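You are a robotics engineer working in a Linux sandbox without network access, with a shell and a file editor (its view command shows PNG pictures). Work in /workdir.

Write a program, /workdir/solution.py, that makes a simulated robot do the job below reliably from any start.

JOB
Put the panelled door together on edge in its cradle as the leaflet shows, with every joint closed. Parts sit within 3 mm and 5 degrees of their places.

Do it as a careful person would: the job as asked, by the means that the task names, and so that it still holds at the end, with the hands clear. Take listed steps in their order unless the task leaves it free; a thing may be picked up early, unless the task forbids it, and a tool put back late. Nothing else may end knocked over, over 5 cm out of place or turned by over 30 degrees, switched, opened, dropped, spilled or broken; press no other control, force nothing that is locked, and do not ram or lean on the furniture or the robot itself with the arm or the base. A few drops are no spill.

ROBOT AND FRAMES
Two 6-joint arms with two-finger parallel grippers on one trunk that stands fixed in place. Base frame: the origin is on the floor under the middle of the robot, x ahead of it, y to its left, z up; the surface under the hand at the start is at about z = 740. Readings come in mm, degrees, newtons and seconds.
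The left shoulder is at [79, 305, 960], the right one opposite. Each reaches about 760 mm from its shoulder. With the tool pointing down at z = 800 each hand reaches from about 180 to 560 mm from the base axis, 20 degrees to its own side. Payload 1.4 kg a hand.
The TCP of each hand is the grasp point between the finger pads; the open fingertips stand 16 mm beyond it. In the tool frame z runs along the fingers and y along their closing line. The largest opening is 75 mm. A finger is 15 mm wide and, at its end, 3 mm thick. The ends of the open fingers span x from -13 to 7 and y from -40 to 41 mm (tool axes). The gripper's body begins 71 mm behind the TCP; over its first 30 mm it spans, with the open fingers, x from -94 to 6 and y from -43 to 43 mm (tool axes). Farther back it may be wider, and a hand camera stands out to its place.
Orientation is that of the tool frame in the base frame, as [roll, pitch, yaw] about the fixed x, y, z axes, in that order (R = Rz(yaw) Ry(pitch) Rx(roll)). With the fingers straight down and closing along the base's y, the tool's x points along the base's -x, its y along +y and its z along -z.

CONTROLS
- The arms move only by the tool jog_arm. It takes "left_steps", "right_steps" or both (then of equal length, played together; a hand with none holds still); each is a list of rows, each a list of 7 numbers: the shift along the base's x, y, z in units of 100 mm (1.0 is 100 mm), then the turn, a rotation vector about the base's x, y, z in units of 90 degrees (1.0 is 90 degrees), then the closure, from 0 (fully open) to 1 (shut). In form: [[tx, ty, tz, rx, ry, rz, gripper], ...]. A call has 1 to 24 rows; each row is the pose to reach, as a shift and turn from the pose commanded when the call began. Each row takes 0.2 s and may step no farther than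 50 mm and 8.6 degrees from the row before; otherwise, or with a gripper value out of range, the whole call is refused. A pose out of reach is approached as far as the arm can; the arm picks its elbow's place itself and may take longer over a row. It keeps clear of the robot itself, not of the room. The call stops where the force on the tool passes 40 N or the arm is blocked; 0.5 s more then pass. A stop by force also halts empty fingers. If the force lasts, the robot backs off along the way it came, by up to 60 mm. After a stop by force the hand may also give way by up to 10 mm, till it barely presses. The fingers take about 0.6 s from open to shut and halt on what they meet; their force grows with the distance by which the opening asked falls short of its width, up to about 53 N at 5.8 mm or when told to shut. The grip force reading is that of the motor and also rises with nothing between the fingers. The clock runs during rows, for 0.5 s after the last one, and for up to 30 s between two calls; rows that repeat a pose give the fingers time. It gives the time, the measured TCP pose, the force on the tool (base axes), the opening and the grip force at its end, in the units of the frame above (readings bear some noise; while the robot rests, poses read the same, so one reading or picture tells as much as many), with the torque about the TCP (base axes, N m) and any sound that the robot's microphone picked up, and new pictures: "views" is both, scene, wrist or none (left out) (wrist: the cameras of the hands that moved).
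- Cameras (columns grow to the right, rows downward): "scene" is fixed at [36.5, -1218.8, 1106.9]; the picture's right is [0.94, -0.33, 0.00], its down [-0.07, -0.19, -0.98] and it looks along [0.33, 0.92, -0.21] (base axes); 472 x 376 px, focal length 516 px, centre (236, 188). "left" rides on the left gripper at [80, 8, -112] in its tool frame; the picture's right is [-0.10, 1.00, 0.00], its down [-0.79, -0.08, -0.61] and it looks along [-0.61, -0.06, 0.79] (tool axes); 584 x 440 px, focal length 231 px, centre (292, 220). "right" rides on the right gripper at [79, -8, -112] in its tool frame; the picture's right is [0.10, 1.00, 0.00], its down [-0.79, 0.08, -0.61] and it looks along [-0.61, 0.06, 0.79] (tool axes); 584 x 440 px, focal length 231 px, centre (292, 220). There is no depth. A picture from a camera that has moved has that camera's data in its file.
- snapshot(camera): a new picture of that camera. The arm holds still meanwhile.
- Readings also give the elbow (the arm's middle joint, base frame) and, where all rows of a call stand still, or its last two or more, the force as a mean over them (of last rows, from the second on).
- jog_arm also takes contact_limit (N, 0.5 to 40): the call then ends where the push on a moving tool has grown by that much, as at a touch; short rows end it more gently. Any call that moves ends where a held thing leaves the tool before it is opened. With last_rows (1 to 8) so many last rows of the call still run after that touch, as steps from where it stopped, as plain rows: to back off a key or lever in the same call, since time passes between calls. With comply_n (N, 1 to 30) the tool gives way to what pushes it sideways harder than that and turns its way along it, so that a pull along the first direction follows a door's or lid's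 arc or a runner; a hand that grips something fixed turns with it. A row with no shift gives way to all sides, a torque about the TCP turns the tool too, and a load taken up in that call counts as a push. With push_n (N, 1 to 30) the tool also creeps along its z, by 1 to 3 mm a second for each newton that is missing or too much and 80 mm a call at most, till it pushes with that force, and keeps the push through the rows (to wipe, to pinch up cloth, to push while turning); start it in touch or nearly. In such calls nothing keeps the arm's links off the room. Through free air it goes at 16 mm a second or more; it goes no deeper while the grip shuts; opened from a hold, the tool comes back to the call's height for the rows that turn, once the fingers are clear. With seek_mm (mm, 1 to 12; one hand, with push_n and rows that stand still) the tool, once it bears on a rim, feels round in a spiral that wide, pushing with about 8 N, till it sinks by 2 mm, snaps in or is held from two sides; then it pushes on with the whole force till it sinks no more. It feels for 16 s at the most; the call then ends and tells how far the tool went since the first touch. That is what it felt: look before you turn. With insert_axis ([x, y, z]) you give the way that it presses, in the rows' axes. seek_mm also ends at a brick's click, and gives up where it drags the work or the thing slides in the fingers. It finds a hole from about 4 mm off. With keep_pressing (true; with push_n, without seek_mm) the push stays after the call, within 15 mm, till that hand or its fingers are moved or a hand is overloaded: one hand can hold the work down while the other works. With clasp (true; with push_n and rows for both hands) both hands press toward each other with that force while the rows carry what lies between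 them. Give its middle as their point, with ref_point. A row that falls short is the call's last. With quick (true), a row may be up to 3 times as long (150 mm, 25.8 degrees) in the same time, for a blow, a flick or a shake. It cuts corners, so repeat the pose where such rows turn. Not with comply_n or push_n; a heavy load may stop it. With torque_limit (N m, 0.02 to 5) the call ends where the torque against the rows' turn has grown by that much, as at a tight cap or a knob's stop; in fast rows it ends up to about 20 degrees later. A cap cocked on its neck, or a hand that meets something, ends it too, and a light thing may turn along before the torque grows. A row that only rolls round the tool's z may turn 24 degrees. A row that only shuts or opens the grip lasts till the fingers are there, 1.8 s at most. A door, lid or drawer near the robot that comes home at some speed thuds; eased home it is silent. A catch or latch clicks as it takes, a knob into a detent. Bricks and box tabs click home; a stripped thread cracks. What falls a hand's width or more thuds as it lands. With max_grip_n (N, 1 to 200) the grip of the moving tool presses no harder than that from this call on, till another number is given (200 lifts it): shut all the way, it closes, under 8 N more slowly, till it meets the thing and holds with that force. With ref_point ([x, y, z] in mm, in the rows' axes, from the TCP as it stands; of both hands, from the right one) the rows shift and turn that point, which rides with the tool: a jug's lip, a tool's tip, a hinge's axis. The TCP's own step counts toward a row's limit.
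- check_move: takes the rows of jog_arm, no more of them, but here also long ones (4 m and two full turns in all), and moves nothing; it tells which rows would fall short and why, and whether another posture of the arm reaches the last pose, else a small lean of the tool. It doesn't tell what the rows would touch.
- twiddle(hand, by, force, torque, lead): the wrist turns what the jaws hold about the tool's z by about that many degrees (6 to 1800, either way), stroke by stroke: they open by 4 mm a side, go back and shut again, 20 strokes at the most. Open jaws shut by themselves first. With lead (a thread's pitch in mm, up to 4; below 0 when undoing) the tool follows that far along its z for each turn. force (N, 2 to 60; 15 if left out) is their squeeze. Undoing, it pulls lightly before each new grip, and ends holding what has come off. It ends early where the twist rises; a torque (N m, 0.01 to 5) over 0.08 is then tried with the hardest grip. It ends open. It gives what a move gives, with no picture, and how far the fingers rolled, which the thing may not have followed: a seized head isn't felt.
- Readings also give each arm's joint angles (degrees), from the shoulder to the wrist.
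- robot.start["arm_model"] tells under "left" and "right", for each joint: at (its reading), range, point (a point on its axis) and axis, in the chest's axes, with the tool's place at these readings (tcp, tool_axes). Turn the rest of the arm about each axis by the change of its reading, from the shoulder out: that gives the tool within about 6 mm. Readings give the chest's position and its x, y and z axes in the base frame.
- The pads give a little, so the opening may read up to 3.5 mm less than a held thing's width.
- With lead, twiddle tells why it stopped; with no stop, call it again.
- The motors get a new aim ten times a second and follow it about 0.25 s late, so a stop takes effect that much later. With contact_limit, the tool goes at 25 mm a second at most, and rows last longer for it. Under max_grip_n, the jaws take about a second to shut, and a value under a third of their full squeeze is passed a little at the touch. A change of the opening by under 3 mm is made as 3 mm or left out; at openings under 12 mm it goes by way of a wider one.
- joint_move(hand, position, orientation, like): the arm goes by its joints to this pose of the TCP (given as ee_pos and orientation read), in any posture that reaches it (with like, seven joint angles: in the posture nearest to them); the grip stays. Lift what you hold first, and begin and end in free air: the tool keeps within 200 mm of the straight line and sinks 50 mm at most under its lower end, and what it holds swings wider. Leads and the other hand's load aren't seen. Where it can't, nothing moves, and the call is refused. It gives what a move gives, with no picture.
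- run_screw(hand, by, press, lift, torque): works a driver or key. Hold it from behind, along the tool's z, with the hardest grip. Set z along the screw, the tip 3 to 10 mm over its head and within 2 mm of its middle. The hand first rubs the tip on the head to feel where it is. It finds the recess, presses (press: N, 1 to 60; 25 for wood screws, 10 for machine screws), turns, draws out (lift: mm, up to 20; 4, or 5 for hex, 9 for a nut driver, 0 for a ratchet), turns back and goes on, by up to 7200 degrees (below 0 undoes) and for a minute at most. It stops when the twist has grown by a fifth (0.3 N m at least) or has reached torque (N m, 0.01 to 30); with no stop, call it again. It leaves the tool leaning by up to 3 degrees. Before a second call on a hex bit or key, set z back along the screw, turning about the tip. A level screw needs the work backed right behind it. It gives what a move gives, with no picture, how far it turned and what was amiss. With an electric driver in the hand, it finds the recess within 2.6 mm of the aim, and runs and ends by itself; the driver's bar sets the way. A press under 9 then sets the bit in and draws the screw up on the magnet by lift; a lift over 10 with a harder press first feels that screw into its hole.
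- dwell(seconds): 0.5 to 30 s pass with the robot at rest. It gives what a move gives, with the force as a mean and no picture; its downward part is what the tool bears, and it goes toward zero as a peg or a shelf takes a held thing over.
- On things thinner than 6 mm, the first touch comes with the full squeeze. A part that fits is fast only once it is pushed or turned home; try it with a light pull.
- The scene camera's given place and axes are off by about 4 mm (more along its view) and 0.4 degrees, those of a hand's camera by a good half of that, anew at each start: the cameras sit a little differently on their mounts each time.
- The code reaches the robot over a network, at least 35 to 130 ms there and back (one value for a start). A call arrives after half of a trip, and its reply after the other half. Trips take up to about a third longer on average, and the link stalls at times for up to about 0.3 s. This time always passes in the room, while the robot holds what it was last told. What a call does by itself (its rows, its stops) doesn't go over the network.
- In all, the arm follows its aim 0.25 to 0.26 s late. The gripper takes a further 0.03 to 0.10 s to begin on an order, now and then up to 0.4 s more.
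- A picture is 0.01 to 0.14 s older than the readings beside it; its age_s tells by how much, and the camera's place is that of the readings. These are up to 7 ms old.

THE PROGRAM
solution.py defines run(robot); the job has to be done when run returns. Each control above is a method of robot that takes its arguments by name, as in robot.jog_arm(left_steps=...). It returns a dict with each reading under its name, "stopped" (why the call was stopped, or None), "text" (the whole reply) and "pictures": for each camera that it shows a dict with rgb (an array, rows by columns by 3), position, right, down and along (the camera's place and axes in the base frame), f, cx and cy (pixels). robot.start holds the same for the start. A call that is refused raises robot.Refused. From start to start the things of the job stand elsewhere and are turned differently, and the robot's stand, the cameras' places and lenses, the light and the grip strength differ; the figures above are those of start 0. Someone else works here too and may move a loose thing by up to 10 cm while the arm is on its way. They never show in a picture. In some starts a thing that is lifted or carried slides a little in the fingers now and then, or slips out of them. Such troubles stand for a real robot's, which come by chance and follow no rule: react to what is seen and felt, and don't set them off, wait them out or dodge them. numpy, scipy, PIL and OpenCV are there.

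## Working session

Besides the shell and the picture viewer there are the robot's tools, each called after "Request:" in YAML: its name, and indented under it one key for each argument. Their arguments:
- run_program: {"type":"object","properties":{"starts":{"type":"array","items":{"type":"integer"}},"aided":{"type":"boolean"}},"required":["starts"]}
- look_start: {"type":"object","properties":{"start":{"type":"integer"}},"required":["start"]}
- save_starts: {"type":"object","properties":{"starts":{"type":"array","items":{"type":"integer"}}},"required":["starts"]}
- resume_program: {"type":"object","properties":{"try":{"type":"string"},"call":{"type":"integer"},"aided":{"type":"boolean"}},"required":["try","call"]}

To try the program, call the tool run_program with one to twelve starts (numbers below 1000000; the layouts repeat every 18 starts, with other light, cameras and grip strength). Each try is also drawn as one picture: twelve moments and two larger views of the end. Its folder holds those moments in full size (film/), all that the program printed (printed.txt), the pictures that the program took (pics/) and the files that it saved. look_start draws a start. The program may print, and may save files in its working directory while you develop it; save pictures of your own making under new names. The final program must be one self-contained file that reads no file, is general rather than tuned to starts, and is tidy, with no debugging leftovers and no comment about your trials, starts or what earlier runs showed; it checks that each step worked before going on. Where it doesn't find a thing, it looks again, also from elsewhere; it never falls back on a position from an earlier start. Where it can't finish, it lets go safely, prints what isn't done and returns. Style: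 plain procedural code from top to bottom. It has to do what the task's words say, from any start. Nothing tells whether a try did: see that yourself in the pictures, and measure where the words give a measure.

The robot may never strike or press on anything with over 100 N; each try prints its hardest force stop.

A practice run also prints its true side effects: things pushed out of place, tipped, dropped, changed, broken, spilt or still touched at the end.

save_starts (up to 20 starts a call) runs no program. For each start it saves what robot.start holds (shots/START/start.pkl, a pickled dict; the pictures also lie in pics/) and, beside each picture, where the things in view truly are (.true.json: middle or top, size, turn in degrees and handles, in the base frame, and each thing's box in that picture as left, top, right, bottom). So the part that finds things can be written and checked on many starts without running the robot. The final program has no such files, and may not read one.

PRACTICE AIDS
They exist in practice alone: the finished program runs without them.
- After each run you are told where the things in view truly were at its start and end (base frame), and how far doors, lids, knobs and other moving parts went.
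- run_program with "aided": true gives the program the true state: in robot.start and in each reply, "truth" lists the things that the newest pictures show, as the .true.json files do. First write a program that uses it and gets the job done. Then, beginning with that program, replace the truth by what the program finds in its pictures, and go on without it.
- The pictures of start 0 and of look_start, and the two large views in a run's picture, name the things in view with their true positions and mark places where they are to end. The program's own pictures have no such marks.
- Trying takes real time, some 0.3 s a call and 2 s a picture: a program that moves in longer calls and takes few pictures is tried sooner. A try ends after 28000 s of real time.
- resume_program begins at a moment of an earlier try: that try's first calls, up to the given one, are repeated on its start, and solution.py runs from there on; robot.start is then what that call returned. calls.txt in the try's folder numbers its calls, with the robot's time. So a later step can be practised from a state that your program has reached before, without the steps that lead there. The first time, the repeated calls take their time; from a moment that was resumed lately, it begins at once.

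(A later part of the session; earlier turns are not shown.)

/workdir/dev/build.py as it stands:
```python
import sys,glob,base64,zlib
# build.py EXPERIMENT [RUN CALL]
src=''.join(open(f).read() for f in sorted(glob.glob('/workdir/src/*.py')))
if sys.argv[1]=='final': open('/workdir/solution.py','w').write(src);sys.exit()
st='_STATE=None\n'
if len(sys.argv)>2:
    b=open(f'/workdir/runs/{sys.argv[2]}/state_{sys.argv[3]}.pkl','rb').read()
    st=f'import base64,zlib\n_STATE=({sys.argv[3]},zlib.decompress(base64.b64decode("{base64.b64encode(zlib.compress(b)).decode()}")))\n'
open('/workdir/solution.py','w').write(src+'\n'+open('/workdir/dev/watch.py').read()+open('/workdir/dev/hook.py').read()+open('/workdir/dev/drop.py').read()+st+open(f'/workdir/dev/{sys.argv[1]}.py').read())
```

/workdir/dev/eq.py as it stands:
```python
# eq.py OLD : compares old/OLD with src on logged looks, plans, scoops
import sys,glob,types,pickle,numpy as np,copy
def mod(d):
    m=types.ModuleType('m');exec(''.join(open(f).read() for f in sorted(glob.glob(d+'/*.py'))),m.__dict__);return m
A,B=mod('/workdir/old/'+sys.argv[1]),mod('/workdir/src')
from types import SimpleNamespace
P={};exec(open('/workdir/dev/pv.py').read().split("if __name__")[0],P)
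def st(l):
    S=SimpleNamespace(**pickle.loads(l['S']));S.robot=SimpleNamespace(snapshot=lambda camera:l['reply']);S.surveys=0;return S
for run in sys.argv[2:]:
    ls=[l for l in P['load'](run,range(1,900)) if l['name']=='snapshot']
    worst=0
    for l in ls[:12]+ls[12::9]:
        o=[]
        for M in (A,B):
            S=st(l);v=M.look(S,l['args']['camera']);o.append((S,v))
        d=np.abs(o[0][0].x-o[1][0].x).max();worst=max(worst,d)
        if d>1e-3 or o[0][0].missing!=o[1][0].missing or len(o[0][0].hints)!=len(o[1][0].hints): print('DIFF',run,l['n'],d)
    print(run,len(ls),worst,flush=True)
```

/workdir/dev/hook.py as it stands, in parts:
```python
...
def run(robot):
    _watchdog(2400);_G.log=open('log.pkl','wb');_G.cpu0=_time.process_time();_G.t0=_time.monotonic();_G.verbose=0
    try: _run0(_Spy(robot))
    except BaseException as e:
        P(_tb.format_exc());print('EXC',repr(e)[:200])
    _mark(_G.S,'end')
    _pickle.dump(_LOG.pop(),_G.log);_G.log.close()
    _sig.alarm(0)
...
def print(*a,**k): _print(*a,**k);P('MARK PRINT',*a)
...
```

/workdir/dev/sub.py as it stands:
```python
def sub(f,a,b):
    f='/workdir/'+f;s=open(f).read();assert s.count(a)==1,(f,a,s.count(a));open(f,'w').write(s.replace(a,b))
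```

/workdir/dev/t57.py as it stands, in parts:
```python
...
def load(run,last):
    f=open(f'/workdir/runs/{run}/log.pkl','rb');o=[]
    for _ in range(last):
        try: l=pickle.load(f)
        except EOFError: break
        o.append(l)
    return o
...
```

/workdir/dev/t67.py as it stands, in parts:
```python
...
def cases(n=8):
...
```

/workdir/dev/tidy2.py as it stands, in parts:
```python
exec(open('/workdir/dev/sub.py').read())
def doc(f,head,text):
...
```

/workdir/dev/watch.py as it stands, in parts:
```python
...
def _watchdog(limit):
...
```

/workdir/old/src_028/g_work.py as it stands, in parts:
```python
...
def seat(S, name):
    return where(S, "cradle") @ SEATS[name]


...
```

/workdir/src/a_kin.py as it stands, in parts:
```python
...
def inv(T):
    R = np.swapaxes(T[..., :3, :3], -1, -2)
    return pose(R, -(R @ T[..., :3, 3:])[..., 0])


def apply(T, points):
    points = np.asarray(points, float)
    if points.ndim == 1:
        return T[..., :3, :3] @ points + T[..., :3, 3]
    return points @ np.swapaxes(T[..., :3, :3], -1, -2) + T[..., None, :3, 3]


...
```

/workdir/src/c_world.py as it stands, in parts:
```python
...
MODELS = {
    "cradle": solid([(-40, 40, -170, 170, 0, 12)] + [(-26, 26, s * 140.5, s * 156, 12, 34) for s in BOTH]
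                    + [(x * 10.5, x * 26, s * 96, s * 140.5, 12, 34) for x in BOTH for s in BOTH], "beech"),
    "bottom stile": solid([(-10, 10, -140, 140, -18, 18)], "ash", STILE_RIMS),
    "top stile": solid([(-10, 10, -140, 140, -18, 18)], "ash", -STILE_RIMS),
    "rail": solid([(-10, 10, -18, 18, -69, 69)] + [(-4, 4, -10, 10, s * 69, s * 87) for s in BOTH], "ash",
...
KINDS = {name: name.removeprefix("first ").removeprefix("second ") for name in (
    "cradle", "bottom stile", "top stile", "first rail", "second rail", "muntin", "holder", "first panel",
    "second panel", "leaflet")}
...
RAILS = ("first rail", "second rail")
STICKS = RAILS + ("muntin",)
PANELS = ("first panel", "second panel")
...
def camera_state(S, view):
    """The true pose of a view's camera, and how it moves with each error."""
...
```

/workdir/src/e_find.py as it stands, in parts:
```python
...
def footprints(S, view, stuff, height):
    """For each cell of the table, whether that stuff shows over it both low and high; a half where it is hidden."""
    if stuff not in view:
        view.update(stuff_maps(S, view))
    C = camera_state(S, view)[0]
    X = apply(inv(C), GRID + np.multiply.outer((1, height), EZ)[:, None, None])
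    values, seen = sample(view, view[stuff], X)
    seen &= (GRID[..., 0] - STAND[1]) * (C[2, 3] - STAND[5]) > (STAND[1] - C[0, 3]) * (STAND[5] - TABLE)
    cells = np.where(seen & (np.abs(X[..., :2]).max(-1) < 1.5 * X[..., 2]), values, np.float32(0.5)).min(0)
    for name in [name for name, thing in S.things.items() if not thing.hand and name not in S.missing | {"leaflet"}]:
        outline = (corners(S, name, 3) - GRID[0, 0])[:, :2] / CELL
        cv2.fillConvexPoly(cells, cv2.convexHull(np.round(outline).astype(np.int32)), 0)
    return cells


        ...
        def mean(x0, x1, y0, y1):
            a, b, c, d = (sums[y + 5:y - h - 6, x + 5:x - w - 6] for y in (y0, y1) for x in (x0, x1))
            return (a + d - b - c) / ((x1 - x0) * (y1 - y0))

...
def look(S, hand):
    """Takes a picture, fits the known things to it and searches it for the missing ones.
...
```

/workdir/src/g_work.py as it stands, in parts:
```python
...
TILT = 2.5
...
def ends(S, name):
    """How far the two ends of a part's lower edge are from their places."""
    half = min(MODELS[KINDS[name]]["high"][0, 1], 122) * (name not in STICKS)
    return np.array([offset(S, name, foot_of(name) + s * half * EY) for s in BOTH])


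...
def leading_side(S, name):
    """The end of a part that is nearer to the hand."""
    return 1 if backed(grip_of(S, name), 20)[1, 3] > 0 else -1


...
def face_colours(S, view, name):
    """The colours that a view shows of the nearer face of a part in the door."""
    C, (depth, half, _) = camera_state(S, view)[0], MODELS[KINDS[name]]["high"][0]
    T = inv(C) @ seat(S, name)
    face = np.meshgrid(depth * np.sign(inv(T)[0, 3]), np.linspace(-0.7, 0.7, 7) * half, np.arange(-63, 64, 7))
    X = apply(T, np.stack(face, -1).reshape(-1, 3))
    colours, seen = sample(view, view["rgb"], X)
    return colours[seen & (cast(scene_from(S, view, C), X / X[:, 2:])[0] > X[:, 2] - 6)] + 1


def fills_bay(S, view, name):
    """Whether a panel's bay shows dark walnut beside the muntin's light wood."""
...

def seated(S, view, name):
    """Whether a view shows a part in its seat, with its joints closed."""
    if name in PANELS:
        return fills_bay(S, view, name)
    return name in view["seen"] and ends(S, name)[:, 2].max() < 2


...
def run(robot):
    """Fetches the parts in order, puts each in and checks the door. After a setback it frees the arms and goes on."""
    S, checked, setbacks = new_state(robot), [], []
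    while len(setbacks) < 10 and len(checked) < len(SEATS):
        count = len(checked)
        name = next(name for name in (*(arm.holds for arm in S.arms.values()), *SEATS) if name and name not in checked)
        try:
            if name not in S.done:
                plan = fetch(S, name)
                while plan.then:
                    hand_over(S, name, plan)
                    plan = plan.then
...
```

```bash
cd /workdir && for s in 189 182 183 190; do echo "== $s"; grep -E "MARK (PRINT|checked|fetched|handed)|TRACE|plan " runs/052_start$s/out.txt | cut -c1-110 | awk -F'[][]' '$2>180'; done
```

```text
== 189
[182] MARK fetched first rail t=303.2 cpu=45 real=265 checks=121
[211] MARK checked 2 1.0/1.0 t=365.7 cpu=55 real=330 checks=136
[214] plan second rail rl c6.5 p-0,-45 dir-0/70 h0
[224] MARK fetched second rail t=392.1 cpu=58 real=349 checks=144
[240] MARK handed t=428.7 cpu=63 real=383 checks=154
[261] MARK checked 3 0.1/0.1 t=471.5 cpu=69 real=431 checks=165
[264] plan muntin rl c6.6 p0,11 dir-0/70 h0
[273] MARK fetched muntin t=498.6 cpu=72 real=451 checks=172
[288] MARK handed t=535.1 cpu=77 real=482 checks=181
[310] MARK checked 4 -0.3/-0.3 t=579.4 cpu=81 real=518 checks=193
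[314] plan first panel r c3.1 p10,36 dir90/45 h24
[331] MARK fetched first panel t=634.5 cpu=86 real=551 checks=208
[710] MARK checked 5 -0.6/-0.5 t=1049.4 cpu=103 real=888 checks=525
[713] plan second panel r c7.7 p40,36 dir90/40 h60
[736] MARK fetched second panel t=1106.3 cpu=106 real=915 checks=545
[744] MARK PRINT Trying again: the right hand can't reach there.
[744] TRACE postures:869 < poke:2246 < enter:2329 < put_in:2390 < run:2499
[752] plan second panel r c5.9 p37,38 dir89/40 h60
[752] MARK fetched second panel t=1136.4 cpu=110 real=942 checks=554
[789] MARK PRINT Trying again: the right hand can't reach there.
[789] TRACE postures:869 < poke:2246 < enter:2329 < put_in:2390 < run:2499
[799] plan second panel r c7.9 p37,38 dir90/42 h60
[799] MARK fetched second panel t=1217.2 cpu=116 real=1014 checks=576
[835] MARK checked 6 -0.5/-0.5 t=1264.2 cpu=120 real=1054 checks=593
[838] plan top stile l c1.6 p0,3 dir-90/30 h0
[850] MARK fetched top stile t=1295.9 cpu=123 real=1069 checks=603
[988] MARK checked 7 0.4/0.7 t=1449.7 cpu=143 real=1249 checks=713
[991] MARK PRINT The door is together.
== 182
[191] MARK fetched muntin t=410.8 cpu=64 real=373 checks=115
[208] MARK handed t=450.2 cpu=67 real=398 checks=126
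[231] MARK checked 4 -0.6/-0.6 t=499.6 cpu=75 real=448 checks=139
[234] plan first panel r c5.8 p10,66 dir92/75 h60
[254] MARK fetched first panel t=561.7 cpu=78 real=476 checks=156
[383] MARK checked 4 -0.1/-0.1 t=729.6 cpu=88 real=600 checks=246
[401] plan first panel ----NONE----
[429] plan first panel lr c10.9 p10,66 dir91/75 h60
[429] MARK fetched first panel t=852.2 cpu=107 real=670 checks=277
[446] MARK handed t=897.6 cpu=110 real=696 checks=287
[632] MARK checked 5 -0.6/-0.6 t=1115.0 cpu=117 real=845 checks=447
[635] plan second panel r c5.6 p30,66 dir91/70 h24
[641] plan second panel r c8.6 p30,66 dir91/70 h24
[662] MARK fetched second panel t=1194.1 cpu=124 real=880 checks=468
[803] MARK checked 6 -1.0/-0.9 t=1364.1 cpu=132 real=1009 checks=573
[806] plan top stile l c1.7 p0,3 dir-89/35 h0
[818] MARK fetched top stile t=1396.0 cpu=134 real=1022 checks=583
[841] MARK checked 7 0.4/0.4 t=1439.2 cpu=143 real=1065 checks=596
[845] MARK PRINT The door is together.
== 183
[186] MARK handed t=389.2 cpu=53 real=316 checks=118
[208] MARK checked 3 -0.1/-0.1 t=438.1 cpu=61 real=367 checks=130
[211] plan muntin r c1.3 p0,-3 dir-0/85 h0
[221] MARK fetched muntin t=468.1 cpu=64 real=386 checks=138
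[244] MARK checked 4 -0.4/-0.4 t=521.0 cpu=68 real=424 checks=151
[247] plan first panel r c3.6 p20,66 dir90/70 h24
[271] MARK fetched first panel t=590.1 cpu=71 real=457 checks=172
[387] MARK PRINT Trying again: the right hand can't reach there.
[387] TRACE travel:851 < bring:2159 < put_in:2387 < run:2499
[395] plan first panel rl c6.3 p-0,52 dir-90/60 h12
[395] MARK fetched first panel t=752.5 cpu=77 real=573 checks=271
[413] MARK handed t=802.5 cpu=82 real=602 checks=282
[468] MARK checked 5 -0.5/-0.5 t=876.7 cpu=85 real=656 checks=321
[471] plan second panel r c7.2 p0,52 dir90/80 h36
[493] MARK fetched second panel t=944.4 cpu=87 real=684 checks=340
[585] MARK checked 6 0.2/0.2 t=1060.0 cpu=92 real=768 checks=408
[588] plan top stile l c3.3 p18,3 dir-90/50 h0
[598] MARK fetched top stile t=1090.9 cpu=94 real=782 checks=416
[652] MARK checked 7 0.3/0.3 t=1171.9 cpu=103 real=867 checks=460
[655] MARK PRINT The door is together.
== 190
[194] MARK checked 2 0.5/0.5 t=350.3 cpu=49 real=329 checks=123
[200] plan second rail rl c6.0 p-0,25 dir4/70 h0
[211] MARK fetched second rail t=391.8 cpu=53 real=356 checks=134
[228] MARK handed t=434.0 cpu=59 real=395 checks=145
[251] MARK checked 3 0.3/0.3 t=483.4 cpu=65 real=442 checks=158
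[256] plan muntin r c0.4 p0,-17 dir3/75 h0
[267] MARK fetched muntin t=522.5 cpu=68 real=462 checks=168
[290] MARK checked 4 -0.1/-0.1 t=573.1 cpu=75 real=503 checks=181
[294] plan first panel l c8.0 p40,66 dir-87/75 h24
[314] MARK fetched first panel t=626.3 cpu=77 real=530 checks=199
[389] MARK PRINT Trying again: the left hand can't reach there.
[389] TRACE postures:869 < bear:905 < press:2128 < slide:2133 < lower:2358 < put_in:2390 < run:2499
[398] plan first panel lr c9.5 p10,66 dir93/75 h60
[398] MARK fetched first panel t=734.6 cpu=84 real=616 checks=266
[418] MARK handed t=779.9 cpu=87 real=641 checks=279
[772] MARK checked 5 -0.2/-0.2 t=1177.9 cpu=95 real=922 checks=601
[775] plan second panel ----NONE----
[775] plan second panel r c5.5 p10,66 dir93/75 h24
[775] plan second panel ----NONE----
[775] plan second panel ----NONE----
[775] plan second panel ----NONE----
[775] plan second panel lr c11.2 p-10,52 dir93/65 h24
[775] plan second panel r c3.8 p0,52 dir93/70 h24
[797] plan second panel r c5.1 p0,52 dir93/75 h36
[813] MARK fetched second panel t=1278.6 cpu=114 real=975 checks=624
[846] MARK checked 6 -2.3/-2.2 t=1326.3 cpu=117 real=1006 checks=641
[849] plan top stile l c1.8 p0,3 dir-87/35 h0
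[859] MARK fetched top stile t=1355.5 cpu=119 real=1019 checks=649
[902] MARK checked 7 0.1/0.6 t=1417.7 cpu=125 real=1078 checks=680
[905] MARK PRINT The door is together.
```

```bash
cd /workdir && cat > /tmp/an.py <<'EOF'
import pickle,numpy as np
D=pickle.load(open('/tmp/c1.pkl','rb'))+pickle.load(open('/tmp/c2.pkl','rb'))
for tol in ((0.3,0.06,0.1),(0.4,0.08,0.12),(0.35,0.1,0.15),(0.25,0.1,0.15)):
    pos={};neg={}
    for run,n,done,C,q,line in D:
        for name,c in C.items():
            others=[C[o] for o in done if o in C and o!=name]
            if not others or len(c)<20: continue
            ref=np.vstack(others)
            if len(ref)<20: continue
            r,g,b=np.log(c/np.median(ref,0)).T
            f=np.mean((abs(g)<tol[0])&(abs(r-g)<tol[1])&(abs(b-g)<tol[2]))
            (pos if name in done else neg).setdefault(name,[]).append(f)
    print(tol)
    for k in pos: print('  ',k,len(pos[k]),np.percentile(pos[k],(0,2,10,50)).round(2),'neg',len(neg.get(k,[])),np.percentile(neg.get(k,[0]),(50,90,98,100)).round(2))
qs={}
for run,n,done,C,q,line in D:
    if len(done)>=5:
        for k,v in q.items():
            if v[0]>14: qs.setdefault(k,[]).append(v[1])
for k,v in qs.items(): print(k,len(v),np.percentile(v,(0,2,10,50)).round(2))
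print(sum('LOST' in d[5] for d in D),[ (d[0][-3:],d[5].split('LOST')[1].strip()) for d in D if 'LOST' in d[5]])
EOF
python3 /tmp/an.py; awk -F'[][]' '$2>=372 && $2<=402' runs/052_start182/out.txt | cut -c1-170
```

```text
(0.3, 0.06, 0.1)
   first rail 286 [0.   0.   0.22 0.99] neg 48 [0.   0.04 0.12 0.16]
   bottom stile 286 [0.   0.   0.02 0.45] neg 0 [0. 0. 0. 0.]
   second rail 238 [0.49 0.8  0.92 1.  ] neg 95 [0.04 0.15 0.32 0.74]
   muntin 192 [0.49 0.7  0.92 1.  ] neg 142 [0.01 0.07 0.1  0.16]
   top stile 48 [0.32 0.41 0.53 0.96] neg 284 [0.03 0.12 0.22 0.41]
(0.4, 0.08, 0.12)
   first rail 286 [0.   0.05 0.67 1.  ] neg 48 [0.01 0.1  0.15 0.23]
   bottom stile 286 [0.   0.03 0.12 0.7 ] neg 0 [0. 0. 0. 0.]
   second rail 238 [0.8  0.96 0.99 1.  ] neg 95 [0.09 0.23 0.41 0.88]
   muntin 192 [0.81 0.96 0.99 1.  ] neg 142 [0.02 0.09 0.14 0.22]
   top stile 48 [0.68 0.83 0.92 1.  ] neg 284 [0.07 0.16 0.31 0.52]
(0.35, 0.1, 0.15)
   first rail 286 [0.01 0.27 0.87 1.  ] neg 48 [0.01 0.12 0.18 0.23]
   bottom stile 286 [0.03 0.1  0.29 0.74] neg 0 [0. 0. 0. 0.]
   second rail 238 [0.92 0.99 1.   1.  ] neg 95 [0.09 0.21 0.47 0.88]
   muntin 192 [0.97 1.   1.   1.  ] neg 142 [0.02 0.11 0.15 0.2 ]
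   top stile 48 [0.83 0.95 0.99 1.  ] neg 284 [0.08 0.17 0.33 0.56]
(0.25, 0.1, 0.15)
   first rail 286 [0.01 0.1  0.55 1.  ] neg 48 [0.01 0.09 0.16 0.16]
   bottom stile 286 [0.02 0.09 0.24 0.6 ] neg 0 [0. 0. 0. 0.]
   second rail 238 [0.55 0.85 0.98 1.  ] neg 95 [0.06 0.16 0.4  0.71]
   muntin 192 [0.95 0.98 1.   1.  ] neg 142 [0.01 0.09 0.13 0.19]
   top stile 48 [0.47 0.64 0.93 1.  ] neg 284 [0.06 0.15 0.28 0.43]
cradle 144 [0.46 0.51 0.62 0.74]
botile 143 [0.37 0.38 0.43 0.54]
holder 121 [0.33 0.61 0.71 0.86]
firnel 82 [0.22 0.23 0.26 0.38]
secnel 80 [0.25 0.28 0.34 0.5 ]
firail 143 [0.37 0.41 0.45 0.58]
muntin 143 [0.33 0.38 0.47 0.59]
secail 143 [0.31 0.34 0.41 0.51]
topile 128 [0.42 0.46 0.52 0.78]
19 [('146', 'second panel'), ('148', 'first panel'), ('148', 'first panel'), ('150', 'top stile'), ('151', 'first panel'), ('155', 'second panel'), ('182', 'first panel'), ('183', 'second panel'), ('184', 'first panel'), ('185', 'muntin'), ('185', 'second panel'), ('188', 'first panel'), ('191', 'bottom stile'), ('163', 'second panel'), ('168', 'holder,second panel'), ('169', 'second panel'), ('173', 'second panel'), ('175', 'holder'), ('179', 'second panel')]
[372] look left cradle:42/0.73 botile:2/0.60 holder:44/0.50 firnel:20/0.27 secnel:43/0.58 muntin:43/0.78 firail:101/0.52 
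[372]    watch d=-4.3 -2.3 65.3 t=-1.0 1.5 0.0 F=-0 -2 2 w=5.4 m -9.9,-2.4,66.2 | -5.6,-3.6,64.4 tips 1.2,1.3 5.6,0.1 2.2,0.1
[377] look right cradle:82/0.67 topile:24/0.78 botile:139/0.64 holder:81/0.75 secnel:72/0.55 muntin:138/0.39 firail:97/0.47 secail:141/0.65 LOST first panel
[379] look right cradle:102/0.67 topile:36/0.67 botile:139/0.57 holder:47/0.72 secnel:54/0.31 muntin:122/0.48 firail:77/0.53 secail:136/0.44 LOST first panel
[381] look right cradle:16/0.66 topile:7/0.87 botile:50/0.70 holder:38/0.61 secnel:52/0.39 muntin:156/0.39 firail:84/0.48 secail:191/0.71 LOST first panel
[383] look right cradle:226/0.72 topile:29/0.80 botile:155/0.66 holder:50/0.69 secnel:85/0.54 muntin:61/0.46 firail:103/0.46 secail:159/0.69 LOST first panel
[383] MARK checked 4 -0.1/-0.1 t=729.6 cpu=88 real=600 checks=246
[389] look left cradle:210/0.67 botile:161/0.64 holder:43/0.72 secnel:61/0.51 muntin:125/0.68 firail:96/0.43 secail:128/0.69 
[392] look left cradle:131/0.67 botile:8/0.47 holder:5/0.55 firail:74/0.54 
[395] look right cradle:64/0.87 topile:31/0.69 botile:87/0.49 muntin:137/0.62 firail:51/0.53 secail:124/0.51 
[397] look left cradle:119/0.44 botile:25/0.38 holder:2/0.10 secnel:5/0.51 muntin:2/0.71 firail:79/0.47 
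[397] best first panel 4 [334.  97. 745.] [-1.   -0.01  0.03] q0.41
[399] look left cradle:112/0.57 botile:77/0.46 holder:21/0.71 muntin:7/0.24 secail:56/0.58 
[401] look right cradle:257/0.71 topile:36/0.80 botile:128/0.63 muntin:54/0.58 firail:22/0.42 secail:192/0.30 
[401] best first panel 6 [334.  97. 745.] [-1.    0.01 -0.01] q0.40
[401] MARK tracked first panel True [334.  97. 745.] [-1.    0.01 -0.01] 
[401] MARK sorted t=784.0 cpu=102 real=639 checks=258
[401] plan first panel ----NONE----
```

```bash
cd /workdir && python3 dev/stats.py '049*' '050*' '051*' 2>/dev/null | sed -E 's/ bs:.* fp:/ fp:/' | sort -k2,2V | cut -c1-110; awk -F'[][]' '$2>=331 && $2<=470' runs/052_start189/out.txt | grep -vE "look|coaxed" | cut -c1-200 | head -40
```

```text
049_start144 L0  OK 1874s ss:| fp:PccPPcc/ sp:Pc/ ts:Pc/w
050_start162 L0  OK 823s fp:Pc/ sp:PcPc/ ts:Pc/w
049_start145 L1  OK 939s fp:PcPPc/ sp:PPc/ ts:Pc/w
050_start163 L1  OK 806s fp:P/ sp:Pc/ ts:PPPcc/w
049_start146 L2  OK 1257s fp:PcPc/ sp:PcPcPcccc/ ts:Pc/w
050_start164 L2  OK 1111s fp:Pc/ sp:PcPcPcPc/ ts:Pc/w
049_start147 L3  OK 954s fp:PcPPPPc/Pc/ sp:PPPc/PPPPc/ ts:Pc/w
050_start165 L3  OK 813s fp:Pc/ sp:PcPPc/ ts:Pc/w
049_start148 L4  OK 882s fp:P/ sp:PP/ ts:Pc/w
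050_start166 L4  OK 946s fp:hhPc/ sp:PPc/ ts:Pc/w
049_start149 L5  OK 895s fp:hPcc/ sp:PPcPc/ ts:Pc/w
050_start167 L5  OK 1069s fp:|hPc/ sp:Pc/ ts:Pc/w
049_start150 L6  OK 919s fp:hPcc/ sp:Pc/ ts:Pc/w
051_start168 L6  OK 1178s fp:hPcPcPc/ sp:PPc/ ts:|PPc/w
049_start151 L7  OK 1223s fp:hPc/ sp:hPccccPc/ ts:Pc/w
051_start169 L7  OK 1228s ss:| fp:hPc/ sp:hPc/ ts:P/w
049_start152 L8  OK 1190s fp:hhPcPc/ sp:PcPPc/ ts:PPPcP/w
051_start170 L8  OK 994s fp:hhPcc/ sp:PcPc/Pc/ ts:PP/w
049_start153 L9  OK 2104s fp:PccPPPcPcPc/ sp:PPc/ ts:PPPPccPPccXPcccPcPPccccPccPcXPPPPPPccc/w
051_start171 L9  OK 850s fp:PcPcc/ sp:Pcc/ ts:Pc/w
049_start154 L10 OK 1204s fp:Pcc|P|hPc/ sp:Pc/PPPc/ ts:Pc/w
051_start172 L10 OK 1015s fp:Pc/ sp:Pc/ ts:Pcccc/w
049_start155 L11 OK 864s fp:Pc/ sp:Pc/ ts:PPPc/w
051_start173 L11 OK 890s fp:Pc/ sp:PcP/ ts:PPPc/w
050_start156 L12 OK 1070s fp:PcPcPPcPc/ sp:Pcc/ ts:Pccc/w
051_start174 L12 OK 867s fp:PcPcPc/ sp:Pc/ ts:Pcc/w
050_start157 L13 OK 1036s fp:hPP/ sp:PPPc/ ts:PPcc/w
051_start175 L13 OK 1352s fp:hPcPcPccccPcPcPcXPcPPc/ sp:P/| ts:Pc/w
050_start158 L14 OK 898s fp:PcPc/ sp:Pc/ ts:|PPPcccc/ww
051_start176 L14 OK 983s fp:Pc/ sp:PPc/ ts:Pc/w
050_start159 L15 OK 762s fp:P/ sp:PPPc/ ts:PPc/w
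051_start177 L15 OK 728s fp:PcPc/ sp:P/ ts:Pc/w
050_start160 L16 OK 1133s fp:PcPc/PPc/ sp:Pc/ ts:|PPcPc/ww
051_start178 L16 OK 756s fp:Pc/ sp:Pc/ ts:Pc/w
050_start161 L17 OK 901s fp:Pc/ sp:hPcPcP/ ts:Pc/w
051_start179 L17 OK 859s fp:PcPc/ sp:hPc/ ts:Pc/w
[331] MARK fetched first panel t=634.5 cpu=86 real=551 checks=208
[336] poke [0.  0.  0.  2.5 0.  0. ] d=1.5 1.9 147.9 t=3.1 -1.1 0.3 F=6 4 6 w=10.8
[338]    watch d=0.9 2.2 147.6 t=3.2 -1.0 0.4 F=6 4 6 w=10.8 m 0.6,2.1,144.8 | -1.6,1.6,150.4 tips 2.2,0.5 0.7,0.2 0.7,0.2
[339] creep to 0,-0: [-0,-0>-3,-0|5,1]
[345] creep to -16,-0: [-1,0>-8,1|6,1] [-0,0>-10,1|6,1] [-1,0>-10,2|6,1] [-1,0>-11,2|6,0] [-1,0>-12,2|5,0] [-1,0>-18,1|6,1]
[346] creep to 16,-0: [1,-0>-16,-9|-14,-14]
[348] creep to 0,-0: [1,0>-16,-13|-30,-31] [1,1>-11,-15|-45,-47]
[350]    watch d=-12.1 -14.9 97.5 t=1.0 0.4 0.2 F=7 4 1 w=10.8 m -17.2,-14.8,96.6 | -13.8,-15.3,98.4 tips 1.6,0.4 5.3,-0.1 1.3,-0.0
[351] poke [ 0.5 -1.8  0.   1.8  1.  -0.4] d=10.2 5.2 160.8 t=4.1 -2.3 0.0 F=5 4 9 w=10.8
[353] REFIT first panel 0.31>0.68 [ 0.4 -0.4 -0.2] [-2.  -0.2 -0.1]
[353]    watch d=9.6 -4.5 162.6 t=-0.3 -2.2 -0.3 F=5 4 9 w=10.8 m 7.0,-4.6,162.9 | 7.2,-4.9,162.3 tips 2.6,0.4 2.3,0.2 2.2,0.2
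[354] poke [-6.6  2.9  0.   4.6  3.2 -0.1] d=-4.4 2.0 149.0 t=4.9 2.0 -0.1 F=5 3 7 w=10.8
[356]    watch d=-4.4 1.0 148.9 t=4.8 2.0 -0.4 F=5 3 7 w=10.8 m -4.5,1.1,144.7 | -1.7,0.7,153.1 tips -2.3,0.1 -0.3,0.1 -0.3,0.1
[361] creep to 0,-0: [0,-0>-4,-2|5,1] [0,-0>-2,-0|5,0] [0,-0>-2,0|5,0] [0,-0>-2,0|5,-0] [1,-0>-1,0|4,-0]
[377] creep to 17,0: [1,-0>4,-1|4,0] [1,-0>5,-1|4,-0] [1,-0>6,-1|4,-0] [1,-0>7,-2|4,0] [1,-0>8,-2|5,0] [1,-0>9,-1|4,-0] [2,-0>10,-2|4,-0] [2,-0>10,-2|4,-0] [2,-0>11,-2|4,-0] [2,-0>11,-2|4,-0] [2,-0>12
[385] creep to -16,-0: [-1,0>3,-1|6,-0] [-0,0>-7,-0|4,-1] [0,-0>-7,-0|4,-1] [0,-0>-8,-0|4,-1] [-0,0>-8,0|3,-1] [-0,0>-9,1|3,-1] [-1,0>-11,2|3,-2] [-1,0>-16,1|3,-2]
[401] creep to 17,0: [1,-0>-9,-1|2,-2] [0,-0>-7,-1|2,-2] [1,-0>-4,-1|3,-2] [1,-0>-2,-1|3,-2] [1,-0>-1,-1|3,-1] [1,-0>3,-2|3,-1] [1,-0>6,-2|3,-1] [1,-0>8,-2|3,-1] [1,-0>8,-2|3,-1] [1,-0>9,-2|3,-1] [2,-
[402] creep to 0,-0: [-1,0>-0,-2|3,-2]
[404] REFIT first panel 0.42>0.62 [0.4 0.5 0.1] [-1.1 -0.2 -0.3]
[404]    watch d=-1.4 -5.7 145.4 t=0.9 1.6 -0.5 F=6 4 7 w=10.8 m -8.0,-4.8,144.7 | -3.0,-6.4,146.2 tips 2.0,0.7 6.2,-0.9 1.1,0.0
[405] poke [-5.   2.5  0.   3.4  2.2  0.1] d=-10.4 -0.4 130.1 t=2.2 3.2 0.2 F=7 4 2 w=10.8
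[407]    watch d=-11.8 -1.0 129.6 t=2.1 3.5 0.3 F=7 4 2 w=10.8 m -14.1,-0.9,127.8 | -12.9,-1.7,131.5 tips 0.9,0.6 2.5,-0.0 0.5,0.1
[408] poke [-3.5  2.9  0.   3.8  1.2 -0.1] d=-1.8 2.5 148.2 t=4.3 0.0 -0.1 F=5 2 6 w=10.8
[410]    watch d=-2.3 1.6 148.5 t=4.3 0.1 -0.3 F=5 2 6 w=10.8 m -2.5,1.6,144.8 | -0.7,1.1,152.2 tips -1.3,0.4 0.0,0.2 -0.0,0.2
[413] creep to 0,-0: [0,-0>-4,-1|6,1] [0,-0>-5,-1|6,1] [0,-0>-2,-1|5,1]
[425] creep to 16,-0: [1,0>4,0|5,1] [0,0>5,-1|5,1] [1,0>6,-2|5,1] [1,0>8,-2|5,1] [1,0>9,-2|5,1] [1,0>10,-2|5,1] [1,0>10,-2|5,1] [2,0>11,-2|5,1] [2,0>11,-2|5,1] [2,0>11,-2|5,0] [2,0>12,-2|5,1] [3,0>38,
[426] creep to -16,-0: [-1,0>27,-13|-5,-7]
[429] creep to 0,-0: [-1,0>10,-20|-29,-28] [0,-0>8,-20|-38,-40] [0,-0>8,-20|-51,-54]
[431]    watch d=6.6 -20.4 90.9 t=1.7 0.6 0.1 F=8 3 1 w=10.8 m 10.1,-20.7,89.4 | 11.4,-21.1,92.4 tips -4.9,0.7 -3.4,0.4 -4.1,-0.0
[432] poke [-1.9  2.   0.   2.3  1.1  0.1] d=-6.6 1.0 146.7 t=2.2 1.0 0.4 F=5 3 6 w=10.8
[434]    watch d=-7.0 0.3 146.5 t=2.0 0.9 0.4 F=5 3 6 w=10.8 m -6.9,0.2,144.7 | -8.3,-0.3,148.3 tips 1.0,0.5 0.3,0.1 0.3,0.1
[434] TRIAL first panel False
[435] press [0. 0. 0.] d=-5.9 -5.1 155.5 t=-0.4 0.3 -0.5 F=-6 -4 -5 w=10.8
[435]    watch d=-5.9 -5.1 155.5 t=-0.4 0.3 -0.5 F=-6 -4 -5 w=10.8 m -6.4,-5.1,155.9 | -5.5,-5.1,155.1 tips 0.0,0.0 0.0,0.0 0.0,0.0
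[441] poke [0.  0.  0.  2.5 0.  0. ] d=-1.2 0.5 147.2 t=2.7 -0.7 0.2 F=5 3 6 w=10.8
[443]    watch d=-2.3 0.1 147.1 t=2.8 -0.6 0.4 F=5 3 6 w=10.8 m -0.5,0.0,144.7 | 1.3,-0.3,149.5 tips -3.9,0.3 -1.4,0.1 -1.9,0.1
[448] creep to -0,0: [0,0>-3,-1|5,0] [0,0>-4,-2|5,0] [1,0>-3,-2|5,0] [1,0>-2,-2|5,1] [1,0>-1,-3|5,0]
[464] creep to 17,0: [1,0>6,-3|6,1] [0,0>7,-3|6,1] [1,0>6,-3|5,1] [1,0>7,-3|5,1] [1,0>8,-3|5,1] [1,0>8,-4|5,1] [2,0>9,-3|5,1] [2,0>10,-3|5,1] [2,0>12,-3|5,1] [2,0>12,-3|5,1] [2,0>12,-2|5,1] [3,0>12,-2
```

```bash
cd /workdir && sed -n '/^def place/,/^def cradle_stile/p;/^def poke/,/^def let_go/p;/^def lower/,/^def put_in/p' src/g_work.py
```

```text
def place(S, name, T, within=1.0, point=(0, 0, 0)):
    """Brings a held part through free air to a pose."""
    grip = grip_of(S, name)
    settle(S, S.things[name].hand, T @ grip, within, apply(inv(grip), point))


def press(S, name, poses, force, point):
    """Leads a held part through poses while it pushes with a force at one of its points."""
    bear(S, S.things[name].hand, np.array(poses) @ grip_of(S, name), force, apply(where(S, name), point))


def slide(S, name, T, force=(0, 0, 0), steps=4, point=(0, 0, 0)):
    """Leads a held part straight to a pose, while it pushes with a force."""
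    press(S, name, [between(where(S, name), T, min(k / steps, 1)) for k in range(1, steps + 3)], force, point)


def creep(S, name, goal, push, point, floor=-np.inf):
    """Leads a part over its mates in short steps, pushing down at a point, and onward as hard as it takes.

    It ends where the point is level with its goal or is held back, or where the part has sunk to the floor."""
    way = (apply(goal, point) - apply(where(S, name), point)) * (1, 1, 0)
    way, onward = way / np.linalg.norm(way), 0.6 * (np.linalg.norm(way) > 6)
    for k in range(16):
        now = apply(where(S, name), point)
        miss = (apply(goal, point) - now) * (1, 1, 0)
        if ends(S, name)[:, 2].max() < floor or onward > push + 3 or (k and miss @ way < 1.5):
            return
        target = now + miss / max(np.linalg.norm(miss) / 4, 1) - 1.5 * EZ
        press(S, name, [shifted(goal, target - apply(goal, point))] * 2, onward * way - push * EZ, point)
        onward += (target - apply(where(S, name), point)) @ way / (way @ springs(S, S.things[name].hand, now)[1] @ way)


def bring(S, name, plan, aslant):
    """Carries a part to over its seat, and sets the other hand to watch. Gives the hands whose cameras see it.

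    The second camera looks across the first one's line of sight, or so many degrees aslant of that."""
    hand, kind = plan.hand, KINDS[name]
    grip, half = grip_of(S, name), MODELS[kind]["high"][0, 1]
    above = leaning(seat(S, name), foot_of(name), (0, 0, DEPTH[kind] + 26), (0, -LEAN.get(kind, 0), 0))
    travel(S, hand, solve(S, hand, above @ grip))
    loosen(S, name, (2, 0.1, 2, 0.3, 2, 0.3), hand_pose(S, hand))
    look(S, hand)
    points = apply(raised(S, name, DEPTH[kind]), foot_of(name) + np.array(
        [(x, y, z) for x in (-11, 11) for y in (-half, 0, half) for z in (-8, 2, 25)]))
    across = rot(aslant * EZ) @ np.cross(EZ, points.mean(0) - camera_state(S, {"hand": hand})[0][:3, 3])
    faces = 0.9 * np.outer(BOTH, across / np.linalg.norm(across)) + 0.44 * EZ
    lowest = raised(S, name, plan.height) @ grip
    later = [body for T in (lowest, withdrawn(kind, lowest)) for body in arm_bodies(S, hand, solve(S, hand, T))]
    for near, far in ((130 + half / 3, 330), (330, 480)):
        with suppress(NoWay):
            check_length(S, go_look(S, [OTHER[hand]], points, near, far, faces, later), name)
            return [hand, OTHER[hand]]
    return [hand]


def sway(S, amount):
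    """Takes the parts that are in the door to be at their seats, but leaning by about so many degrees."""
    carrier, pitch = "cradle", 0.05
    for name in [name for name in SEATS if name in S.done]:
        T = seat(S, name)
        sigma = 0.3, 0.4, 0.25, pitch, 0.15 + amount, 0.1
        define(S, name, T, sigma, thing_state(S, carrier)[1], frame=T @ pose(None, foot_of(name)))
        carrier, pitch = name if name in STILES else carrier, 0.1 + amount / 2


def watch(S, eyes, amount=0.6):
    """Looks at the work with these hands, allowing for some sway of the door."""
    sway(S, amount)
    for hand in eyes:
        look(S, hand)


def cradle_stile(S, name, eyes):
def poke(S, name, bias, swing):
    """Lifts a part and sets it down on its mates. Each joint takes a run-up, so that it lags alike each time."""
    hand, grip, depth = S.things[name].hand, grip_of(S, name), DEPTH[KINDS[name]]
    top, bottom = depth + (28 if name in PANELS else 11), depth - 4 + bias[2]
    rise = np.linspace(0, top - ends(S, name)[:, 2].min(), 4)[1:]
    heights = [top, top, *np.arange(top, depth + 4, -4), *np.arange(depth + 3, bottom, -2), *[bottom] * 3]
    poses = [shifted(where(S, name), up * EZ) for up in rise]
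    poses += [leaning(seat(S, name), foot_of(name), (*bias[:2], up), bias[3:]) for up in heights]
    Q = postures(S, hand, [T @ grip for T in poses])
    Q[3:5] += swing
    send(S, hand, lead(S, hand, Q))


def rub(S, name, way, force, yaw):
    """Leads a stick that bears on the stile a little past its mortise, turns it to and fro there, and leads it back."""
    foot, goal, start = foot_of(name), seat(S, name), where(S, name)
    down = (offset(S, name, foot)[2] - 1) * EZ
    poses = [between(start, leaning(goal, foot, 1.5 * way + down, 0 * EZ), s) for s in np.linspace(0, 1, 9)[1:]]
    poses += [leaning(goal, foot, 1.5 * way + down, s * yaw * EZ) for s in (0, 0.6, 1, 1, 0.3, -0.4, -1, -1, 0)]
    poses += [leaning(goal, foot, s * way + down, 0 * EZ) for s in (1.2, 0.8, 0.4, 0, 0, 0)]
    aside = np.r_[np.linspace(0, 1, 9)[1:], np.ones(9), 0.6, 0.2, np.zeros(4)]
    press(S, name, poses, np.outer(force * aside, goal[:3, :3] @ way) - 3 * EZ, foot)


def coax_stick(S, name, attempt):
    """Rubs a tenon toward its mortise. Beside it, the tenon rides in the groove, which ends at a rail's mortise."""
    off = offset(S, name, foot_of(name)) @ SEATS[name][:3, :3]
    if attempt > 1 or np.any(np.abs(off) > (3, 7, DEPTH["rail"] + 3)):
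        return False
    way = (-off * (1, 1, 0)) / np.linalg.norm(off[:2])
    if abs(off[0]) < 1.2:
        way = EY * (1 if name in RAILS and off[1] < 1.5 else -np.sign(off[1]) * (-1) ** (attempt * (abs(off[1]) < 1)))
    rub(S, name, way, 3.5 + 1.5 * attempt, 2.5 + 1.5 * attempt)
    wiggle(S, name, raised(S, name, DEPTH["rail"] - 4), 7, 2.5 + 1.5 * attempt)
    return True


def coax_panel(S, name, attempt):
    """Sweeps a panel to and fro till first its lower corner, then the other one drops into its groove.

    The frame sways along, and slips under the panel at the ends of its play."""
    off, side, foot = mouths(S, name), leading_side(S, name), foot_of(name)
    miss, _, height = off[::side][0]
    depth, sweep = DEPTH["panel"], PLAY_OF_FRAME + 4.5 + 1.5 * attempt
    if (abs(miss) > 4.5 and height > depth - 2) or np.abs(off[:, :2]).max() > 9 or height > depth + 10:
        return False
    for out in -np.sign(miss) * np.array([0, 1, -1, 1, 0]):
        goal = leaning(seat(S, name), foot, out * sweep * EX, (-side * TILT, 2.5 * out, 1.5 * side * out))
        creep(S, name, goal, 2, foot, depth - (5 if out else 45))
    return True


def coax_stile(S, name, attempt):
    """Sweeps the top stile across the frame till the tenons ride in its groove, then along to their mortises."""
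    off, foot = mouths(S, name), foot_of(name)
    if np.abs(off[:, :2]).max() > 3.5 and off[:, 2].min() > DEPTH[name] - 1.5:
        return False
    for x, y in -np.sign(off.mean(0)[:2]) * np.array([(0, 0), (1, 0), (-1, 0), (0, 1), (0, -1), (0, 0)]):
        sweep = x * (PLAY_OF_FRAME + 2.5 + attempt), y * (9 + attempt), 0
        goal = leaning(seat(S, name), foot, sweep, (0, 2.5 * x, 0))
        high_end = np.clip(-12 * np.diff(ends(S, name)[:, 2]), -80, 80) * EY
        creep(S, name, goal, 5, foot + high_end, (DEPTH[name] - 4) * abs(x + y))
    return True


def leading_side(S, name):
    """The end of a part that is nearer to the hand."""
    return 1 if backed(grip_of(S, name), 20)[1, 3] > 0 else -1


def entered(S, name):
    """Whether both ends of a part have sunk into the openings under them."""
    off = mouths(S, name)
    return off[:, 2].max() < DEPTH[KINDS[name]] - 3 and np.abs(off[:, :2]).max() < (5 if name in STICKS else 7)


def landing(S, name):
    """The shift and turn by which a part has missed its openings. The height counts only if it hangs in the air."""
    off = mouths(S, name) @ SEATS[name][:3, :3]
    hover = off[:, 2].min() - DEPTH[KINDS[name]]
    return np.r_[off.mean(0)[:2], hover + 2 if 1.5 < hover < 10 else 0, turn_of(inv(seat(S, name)) @ where(S, name))]


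def enter(S, name, eyes):
    """Sets a part onto its mates, and corrects the aim by where it lands. Tells whether it has gone in."""
    hand, depth, foot = S.things[name].hand, DEPTH[KINDS[name]], foot_of(name)
    coax = coax_stick if name in STICKS else coax_panel if name in PANELS else coax_stile
    swing = np.where(jacobian(hand, S.arms[hand].q, apply(where(S, name), foot))[2] > -0.01, 0.7, -0.7)
    aim = np.array([0, 0.6 * (name in RAILS), 0, -TILT * leading_side(S, name) * (name in PANELS), 0, 0])
    bias, lags = aim, []
    for _ in range(4 if name in STICKS else 6):
        poke(S, name, bias, swing)
        watch(S, eyes, 0.2)
        lags.append(landing(S, name) - bias)
        bias = aim - np.clip(np.median(lags[1:][-3:] or lags, 0), -9, 9)
        for attempt in range(5):
            if entered(S, name):
                return True
            if attempt == 4 or ends(S, name)[:, 2].max() < depth - 6 or not coax(S, name, attempt):
                break
            watch(S, eyes)
    return False


def let_go(S, name):
def lower(S, name, plan, eyes):
    """Leads a part that has entered down to where the hand lets it go. Tells whether it has got there."""
    if name in PANELS:
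        for up in np.linspace(DEPTH["panel"], plan.height, 5)[1:]:
            slide(S, name, raised(S, name, up), (0, 0, -0.5), 6)
            watch(S, eyes)
        return np.all(np.abs(ends(S, name)) < (6, 6, 76))
    slide(S, name, raised(S, name, -1), (0, 0, -4), 4)
    for push in (12, 18, 24):
        wiggle(S, name, raised(S, name, -1), push)
        slide(S, name, raised(S, name, 0), (0, 0, -2), 1)
        watch(S, eyes)
        if np.all(np.abs(ends(S, name)) < (7, 5, 1.5 + (push > 20))):
            return True
    return False


def draw_out(S, name, eyes):
    """Lifts a part straight out of its seat."""
    for pull in (0, 3, 6):
        off, top = ends(S, name), DEPTH[KINDS[name]] + 10
        if off[:, 2].min() < top - 7:
            slide(S, name, raised(S, name, top, off.mean(0)[:2]), pull * EZ, int((top - off[:, 2].min()) / 8) + 2)
            watch(S, eyes[:pull])


def put_in(S, name, plan):
```

```bash
cd /workdir && cat > /tmp/e.py <<'EOF'
exec(open('dev/sub.py').read())
sub('src/g_work.py','''    C, (depth, half, _) = camera_state(S, view)[0], MODELS[KINDS[name]]["high"][0]
    T = inv(C) @ seat(S, name)
    face = np.meshgrid(depth * np.sign(inv(T)[0, 3]), np.linspace(-0.7, 0.7, 7) * half, np.arange(-63, 64, 7))
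    X = apply(T, np.stack(face, -1).reshape(-1, 3))
''','''    C = camera_state(S, view)[0]
    T = inv(C) @ seat(S, name)
    face = np.meshgrid(np.sign(inv(T)[0, 3]), np.linspace(-0.7, 0.7, 7), np.linspace(-0.85, 0.85, 19))
    X = apply(T, np.stack(face, -1).reshape(-1, 3) * MODELS[KINDS[name]]["high"][0])
''')
sub('src/g_work.py','''def seated(S, view, name):
    """Whether a view shows a part in its seat, with its joints closed."""
    if name in PANELS:
        return fills_bay(S, view, name)
    return name in view["seen"] and ends(S, name)[:, 2].max() < 2
''','''def shows_ash(S, view, name):
    """Whether a bar's seat shows the same light wood as the rails and the muntin that are seen in the door."""
    own = face_colours(S, view, name)
    ash = [colour for stick in S.done if stick in STICKS and stick in view["seen"]
           for colour in face_colours(S, view, stick)]
    if min(len(own), len(ash)) < 20:
        return False
    red, green, blue = np.log(own / np.median(ash, 0)).T
    return np.mean((np.abs(green) < 0.35) & (np.abs(red - green) < 0.1) & (np.abs(blue - green) < 0.15)) > 0.75


def seated(S, view, name):
    """Whether a view shows a part in its seat, with its joints closed.

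    Closed joints hide a bar's edges. It is then known by its wood, and the bottom stile by what stands on it."""
    if name in PANELS:
        return fills_bay(S, view, name)
    carries = name == "bottom stile" and any(seated(S, view, stick) for stick in S.done if stick in STICKS)
    return (name in view["seen"] or carries or shows_ash(S, view, name)) and ends(S, name)[:, 2].max() < 2
''')
sub('src/g_work.py','len(setbacks) < 10','len(setbacks) < 12')
EOF
python3 /tmp/e.py; awk 'length>120' src/*.py
cat > dev/t84.py <<'EOF'
import re,sys
sys.argv=[sys.argv[0],'src_051']+sys.argv[1:]
exec(open('/workdir/dev/eq.py').read().split('for run in')[0])
for f in sorted(sum((glob.glob(f'/workdir/runs/{p}/out.txt') for p in sys.argv[2:]),[])):
    run=f.split('/')[-2];cases={}
    for l in open(f):
        m=re.match(r'\[(\d+)\] look',l)
        if m: last=int(m[1]),l
        if 'MARK checked' in l: cases[last[0]]=last[1]
    if run.endswith('191'): cases.update({836:'',838:'',840:''})
    for l in P['load'](run,cases):
        o=[]
        for M in (A,B):
            S=st(l);v=M.look(S,l['args']['camera']);o.append([n for n in S.done if not M.seated(S,v,n)])
        if o[0] or o[1]: print(run[-3:],l['n'],o,flush=True)
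EOF
(timeout 400 python3 dev/t84.py '052*' > /tmp/a.txt 2>&1 &) ; timeout 400 python3 dev/t84.py '049_start150' '051*' > /tmp/b.txt 2>&1; sleep 3; cat /tmp/a.txt /tmp/b.txt
```

```text
182 383 [['first panel'], ['first panel']]
185 295 [['muntin'], []]
191 836 [['bottom stile'], []]
191 838 [['bottom stile'], []]
191 840 [['bottom stile'], []]
191 842 [['bottom stile'], []]
```

```bash
cd /workdir && grep -n "^DEPTH\|^LEAN" src/*.py | cut -c1-160; cat > /tmp/an.py <<'EOF'
import re,glob,numpy as np
R=[];C=[]
for f in sorted(sum((glob.glob(f'runs/{p}*/out.txt') for p in ('040','044','049','050','051','052')),[])):
    part=None;prev=None;last=None
    for l in open(f):
        m=re.search(r'MARK fetched (\w+ ?\w*) t=',l)
        if m: part=m[1]
        if not part or 'panel' not in part: continue
        if '] poke' in l: prev='poke';side=-np.sign(float(re.search(r'poke \[(.*?)\]',l)[1].split()[3]) or 1) if last is None else side
        if 'coaxed' in l: prev='coax'
        if 'TRIAL' in l: last=None;prev=None
        m=re.search(r'watch d=.* t=(\S+) (\S+) (\S+) .* m (\S+) \| (\S+)',l)
        if m and prev:
            a,b=(np.array(m[k].split(','),float) for k in (4,5))
            lo,hi,s=(a,b,1) if a[2]<b[2] else (b,a,-1)
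            row=(lo[0],s*lo[1],lo[2],hi[0],s*hi[1],hi[2])
            if prev=='poke': R.append(row)
            elif last is not None: C.append(last+row)
            last=row;prev=None
R=np.array(R);C=np.array(C);print(len(R),len(C))
ok=(np.abs(R[:,0])<2)&(R[:,2]<146.5)
for y0,y1 in ((-9,-4),(-4,-2.5),(-2.5,-1.5),(-1.5,-.5),(-.5,.5),(.5,1.5),(1.5,2.5),(2.5,9)):
    k=ok&(R[:,1]>=y0)&(R[:,1]<y1);print('poke y',y0,y1,k.sum(),'low in',(R[k,2]<143.3).mean().round(2),'both',(R[k,5]<142).mean().round(2))
ent=(C[:,11]<142)&(np.abs(C[:,[6,7,9,10]]).max(1)<7);off=(C[:,11]<142)&~ent
print('coax',ent.mean(),off.mean())
for y0,y1 in ((-9,-4),(-4,-2.5),(-2.5,-1.5),(-1.5,-.5),(-.5,.5),(.5,1.5),(1.5,2.5),(2.5,9)):
    k=(C[:,1]>=y0)&(C[:,1]<y1);print('coax y',y0,y1,k.sum(),ent[k].mean().round(2),off[k].mean().round(2))
for x0,x1 in ((0,.7),(.7,1.5),(1.5,2.5),(2.5,3.5),(3.5,9)):
    k=(abs(C[:,0])>=x0)&(abs(C[:,0])<x1);print('coax x',x0,x1,k.sum(),ent[k].mean().round(2),off[k].mean().round(2))
for z0,z1 in ((0,141),(141,143.3),(143.3,146),(146,160)):
    k=(C[:,2]>=z0)&(C[:,2]<z1);print('coax z',z0,z1,k.sum(),ent[k].mean().round(2),off[k].mean().round(2))
EOF
python3 /tmp/an.py 2>/dev/null
```

```text
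src/f_grasp.py:7:DEPTH = {"bottom stile": 22, "top stile": 18, "rail": 18, "muntin": 18, "panel": 144}
src/f_grasp.py:8:LEAN = {"bottom stile": 16}
340 277
poke y -9 -4 8 low in 0.75 both 0.0
poke y -4 -2.5 9 low in 0.44 both 0.22
poke y -2.5 -1.5 9 low in 0.33 both 0.22
poke y -1.5 -0.5 23 low in 0.52 both 0.22
poke y -0.5 0.5 26 low in 0.54 both 0.31
poke y 0.5 1.5 30 low in 0.37 both 0.13
poke y 1.5 2.5 23 low in 0.3 both 0.13
poke y 2.5 9 18 low in 0.11 both 0.0
coax 0.47653429602888087 0.296028880866426
coax y -9 -4 26 0.27 0.35
coax y -4 -2.5 19 0.58 0.11
coax y -2.5 -1.5 14 0.36 0.21
coax y -1.5 -0.5 32 0.62 0.19
coax y -0.5 0.5 43 0.6 0.28
coax y 0.5 1.5 47 0.45 0.36
coax y 1.5 2.5 44 0.43 0.43
coax y 2.5 9 52 0.44 0.27
coax x 0 0.7 58 0.43 0.38
coax x 0.7 1.5 66 0.53 0.27
coax x 1.5 2.5 64 0.56 0.23
coax x 2.5 3.5 46 0.33 0.41
coax x 3.5 9 43 0.49 0.19
coax z 0 141 72 0.67 0.14
coax z 141 143.3 19 0.53 0.16
coax z 143.3 146 162 0.37 0.36
coax z 146 160 24 0.58 0.42
```

```bash
cd /workdir && cat > /tmp/e.py <<'EOF'
exec(open('dev/sub.py').read())
sub('src/g_work.py','''    aim = np.array([0, 0.6 * (name in RAILS), 0, -TILT * leading_side(S, name) * (name in PANELS), 0, 0])
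''','''    side = leading_side(S, name) * (name in PANELS)
    aim = np.array([0, 0.6 * (name in RAILS) - 0.9 * side, 0, -TILT * side, 0, 0])
''')
sub('dev/hook.py','_watchdog(2400)','_watchdog(1900)')
EOF
python3 /tmp/e.py; grep -n "^SEATS" -A4 src/*.py | cut -c1-170; python3 dev/build.py ex11 && (timeout 250 python3 dev/mock2.py 11 2>&1 | tail -1) && cp -r src old/src_053
```

```text
src/f_grasp.py:10:SEATS = {"bottom stile": pose(None, (0, 0, 30)), "first rail": pose(None, (0, 122, 117)),
src/f_grasp.py-11-         "second rail": FLIPS[1] @ pose(None, (0, 122, 117)), "muntin": pose(None, (0, 0, 117)),
src/f_grasp.py-12-         "first panel": pose(None, (0, 60, 117)), "second panel": pose(None, (0, -60, 117)),
src/f_grasp.py-13-         "top stile": pose(None, (0, 0, 204))}
src/f_grasp.py-14-
The door is together.
```

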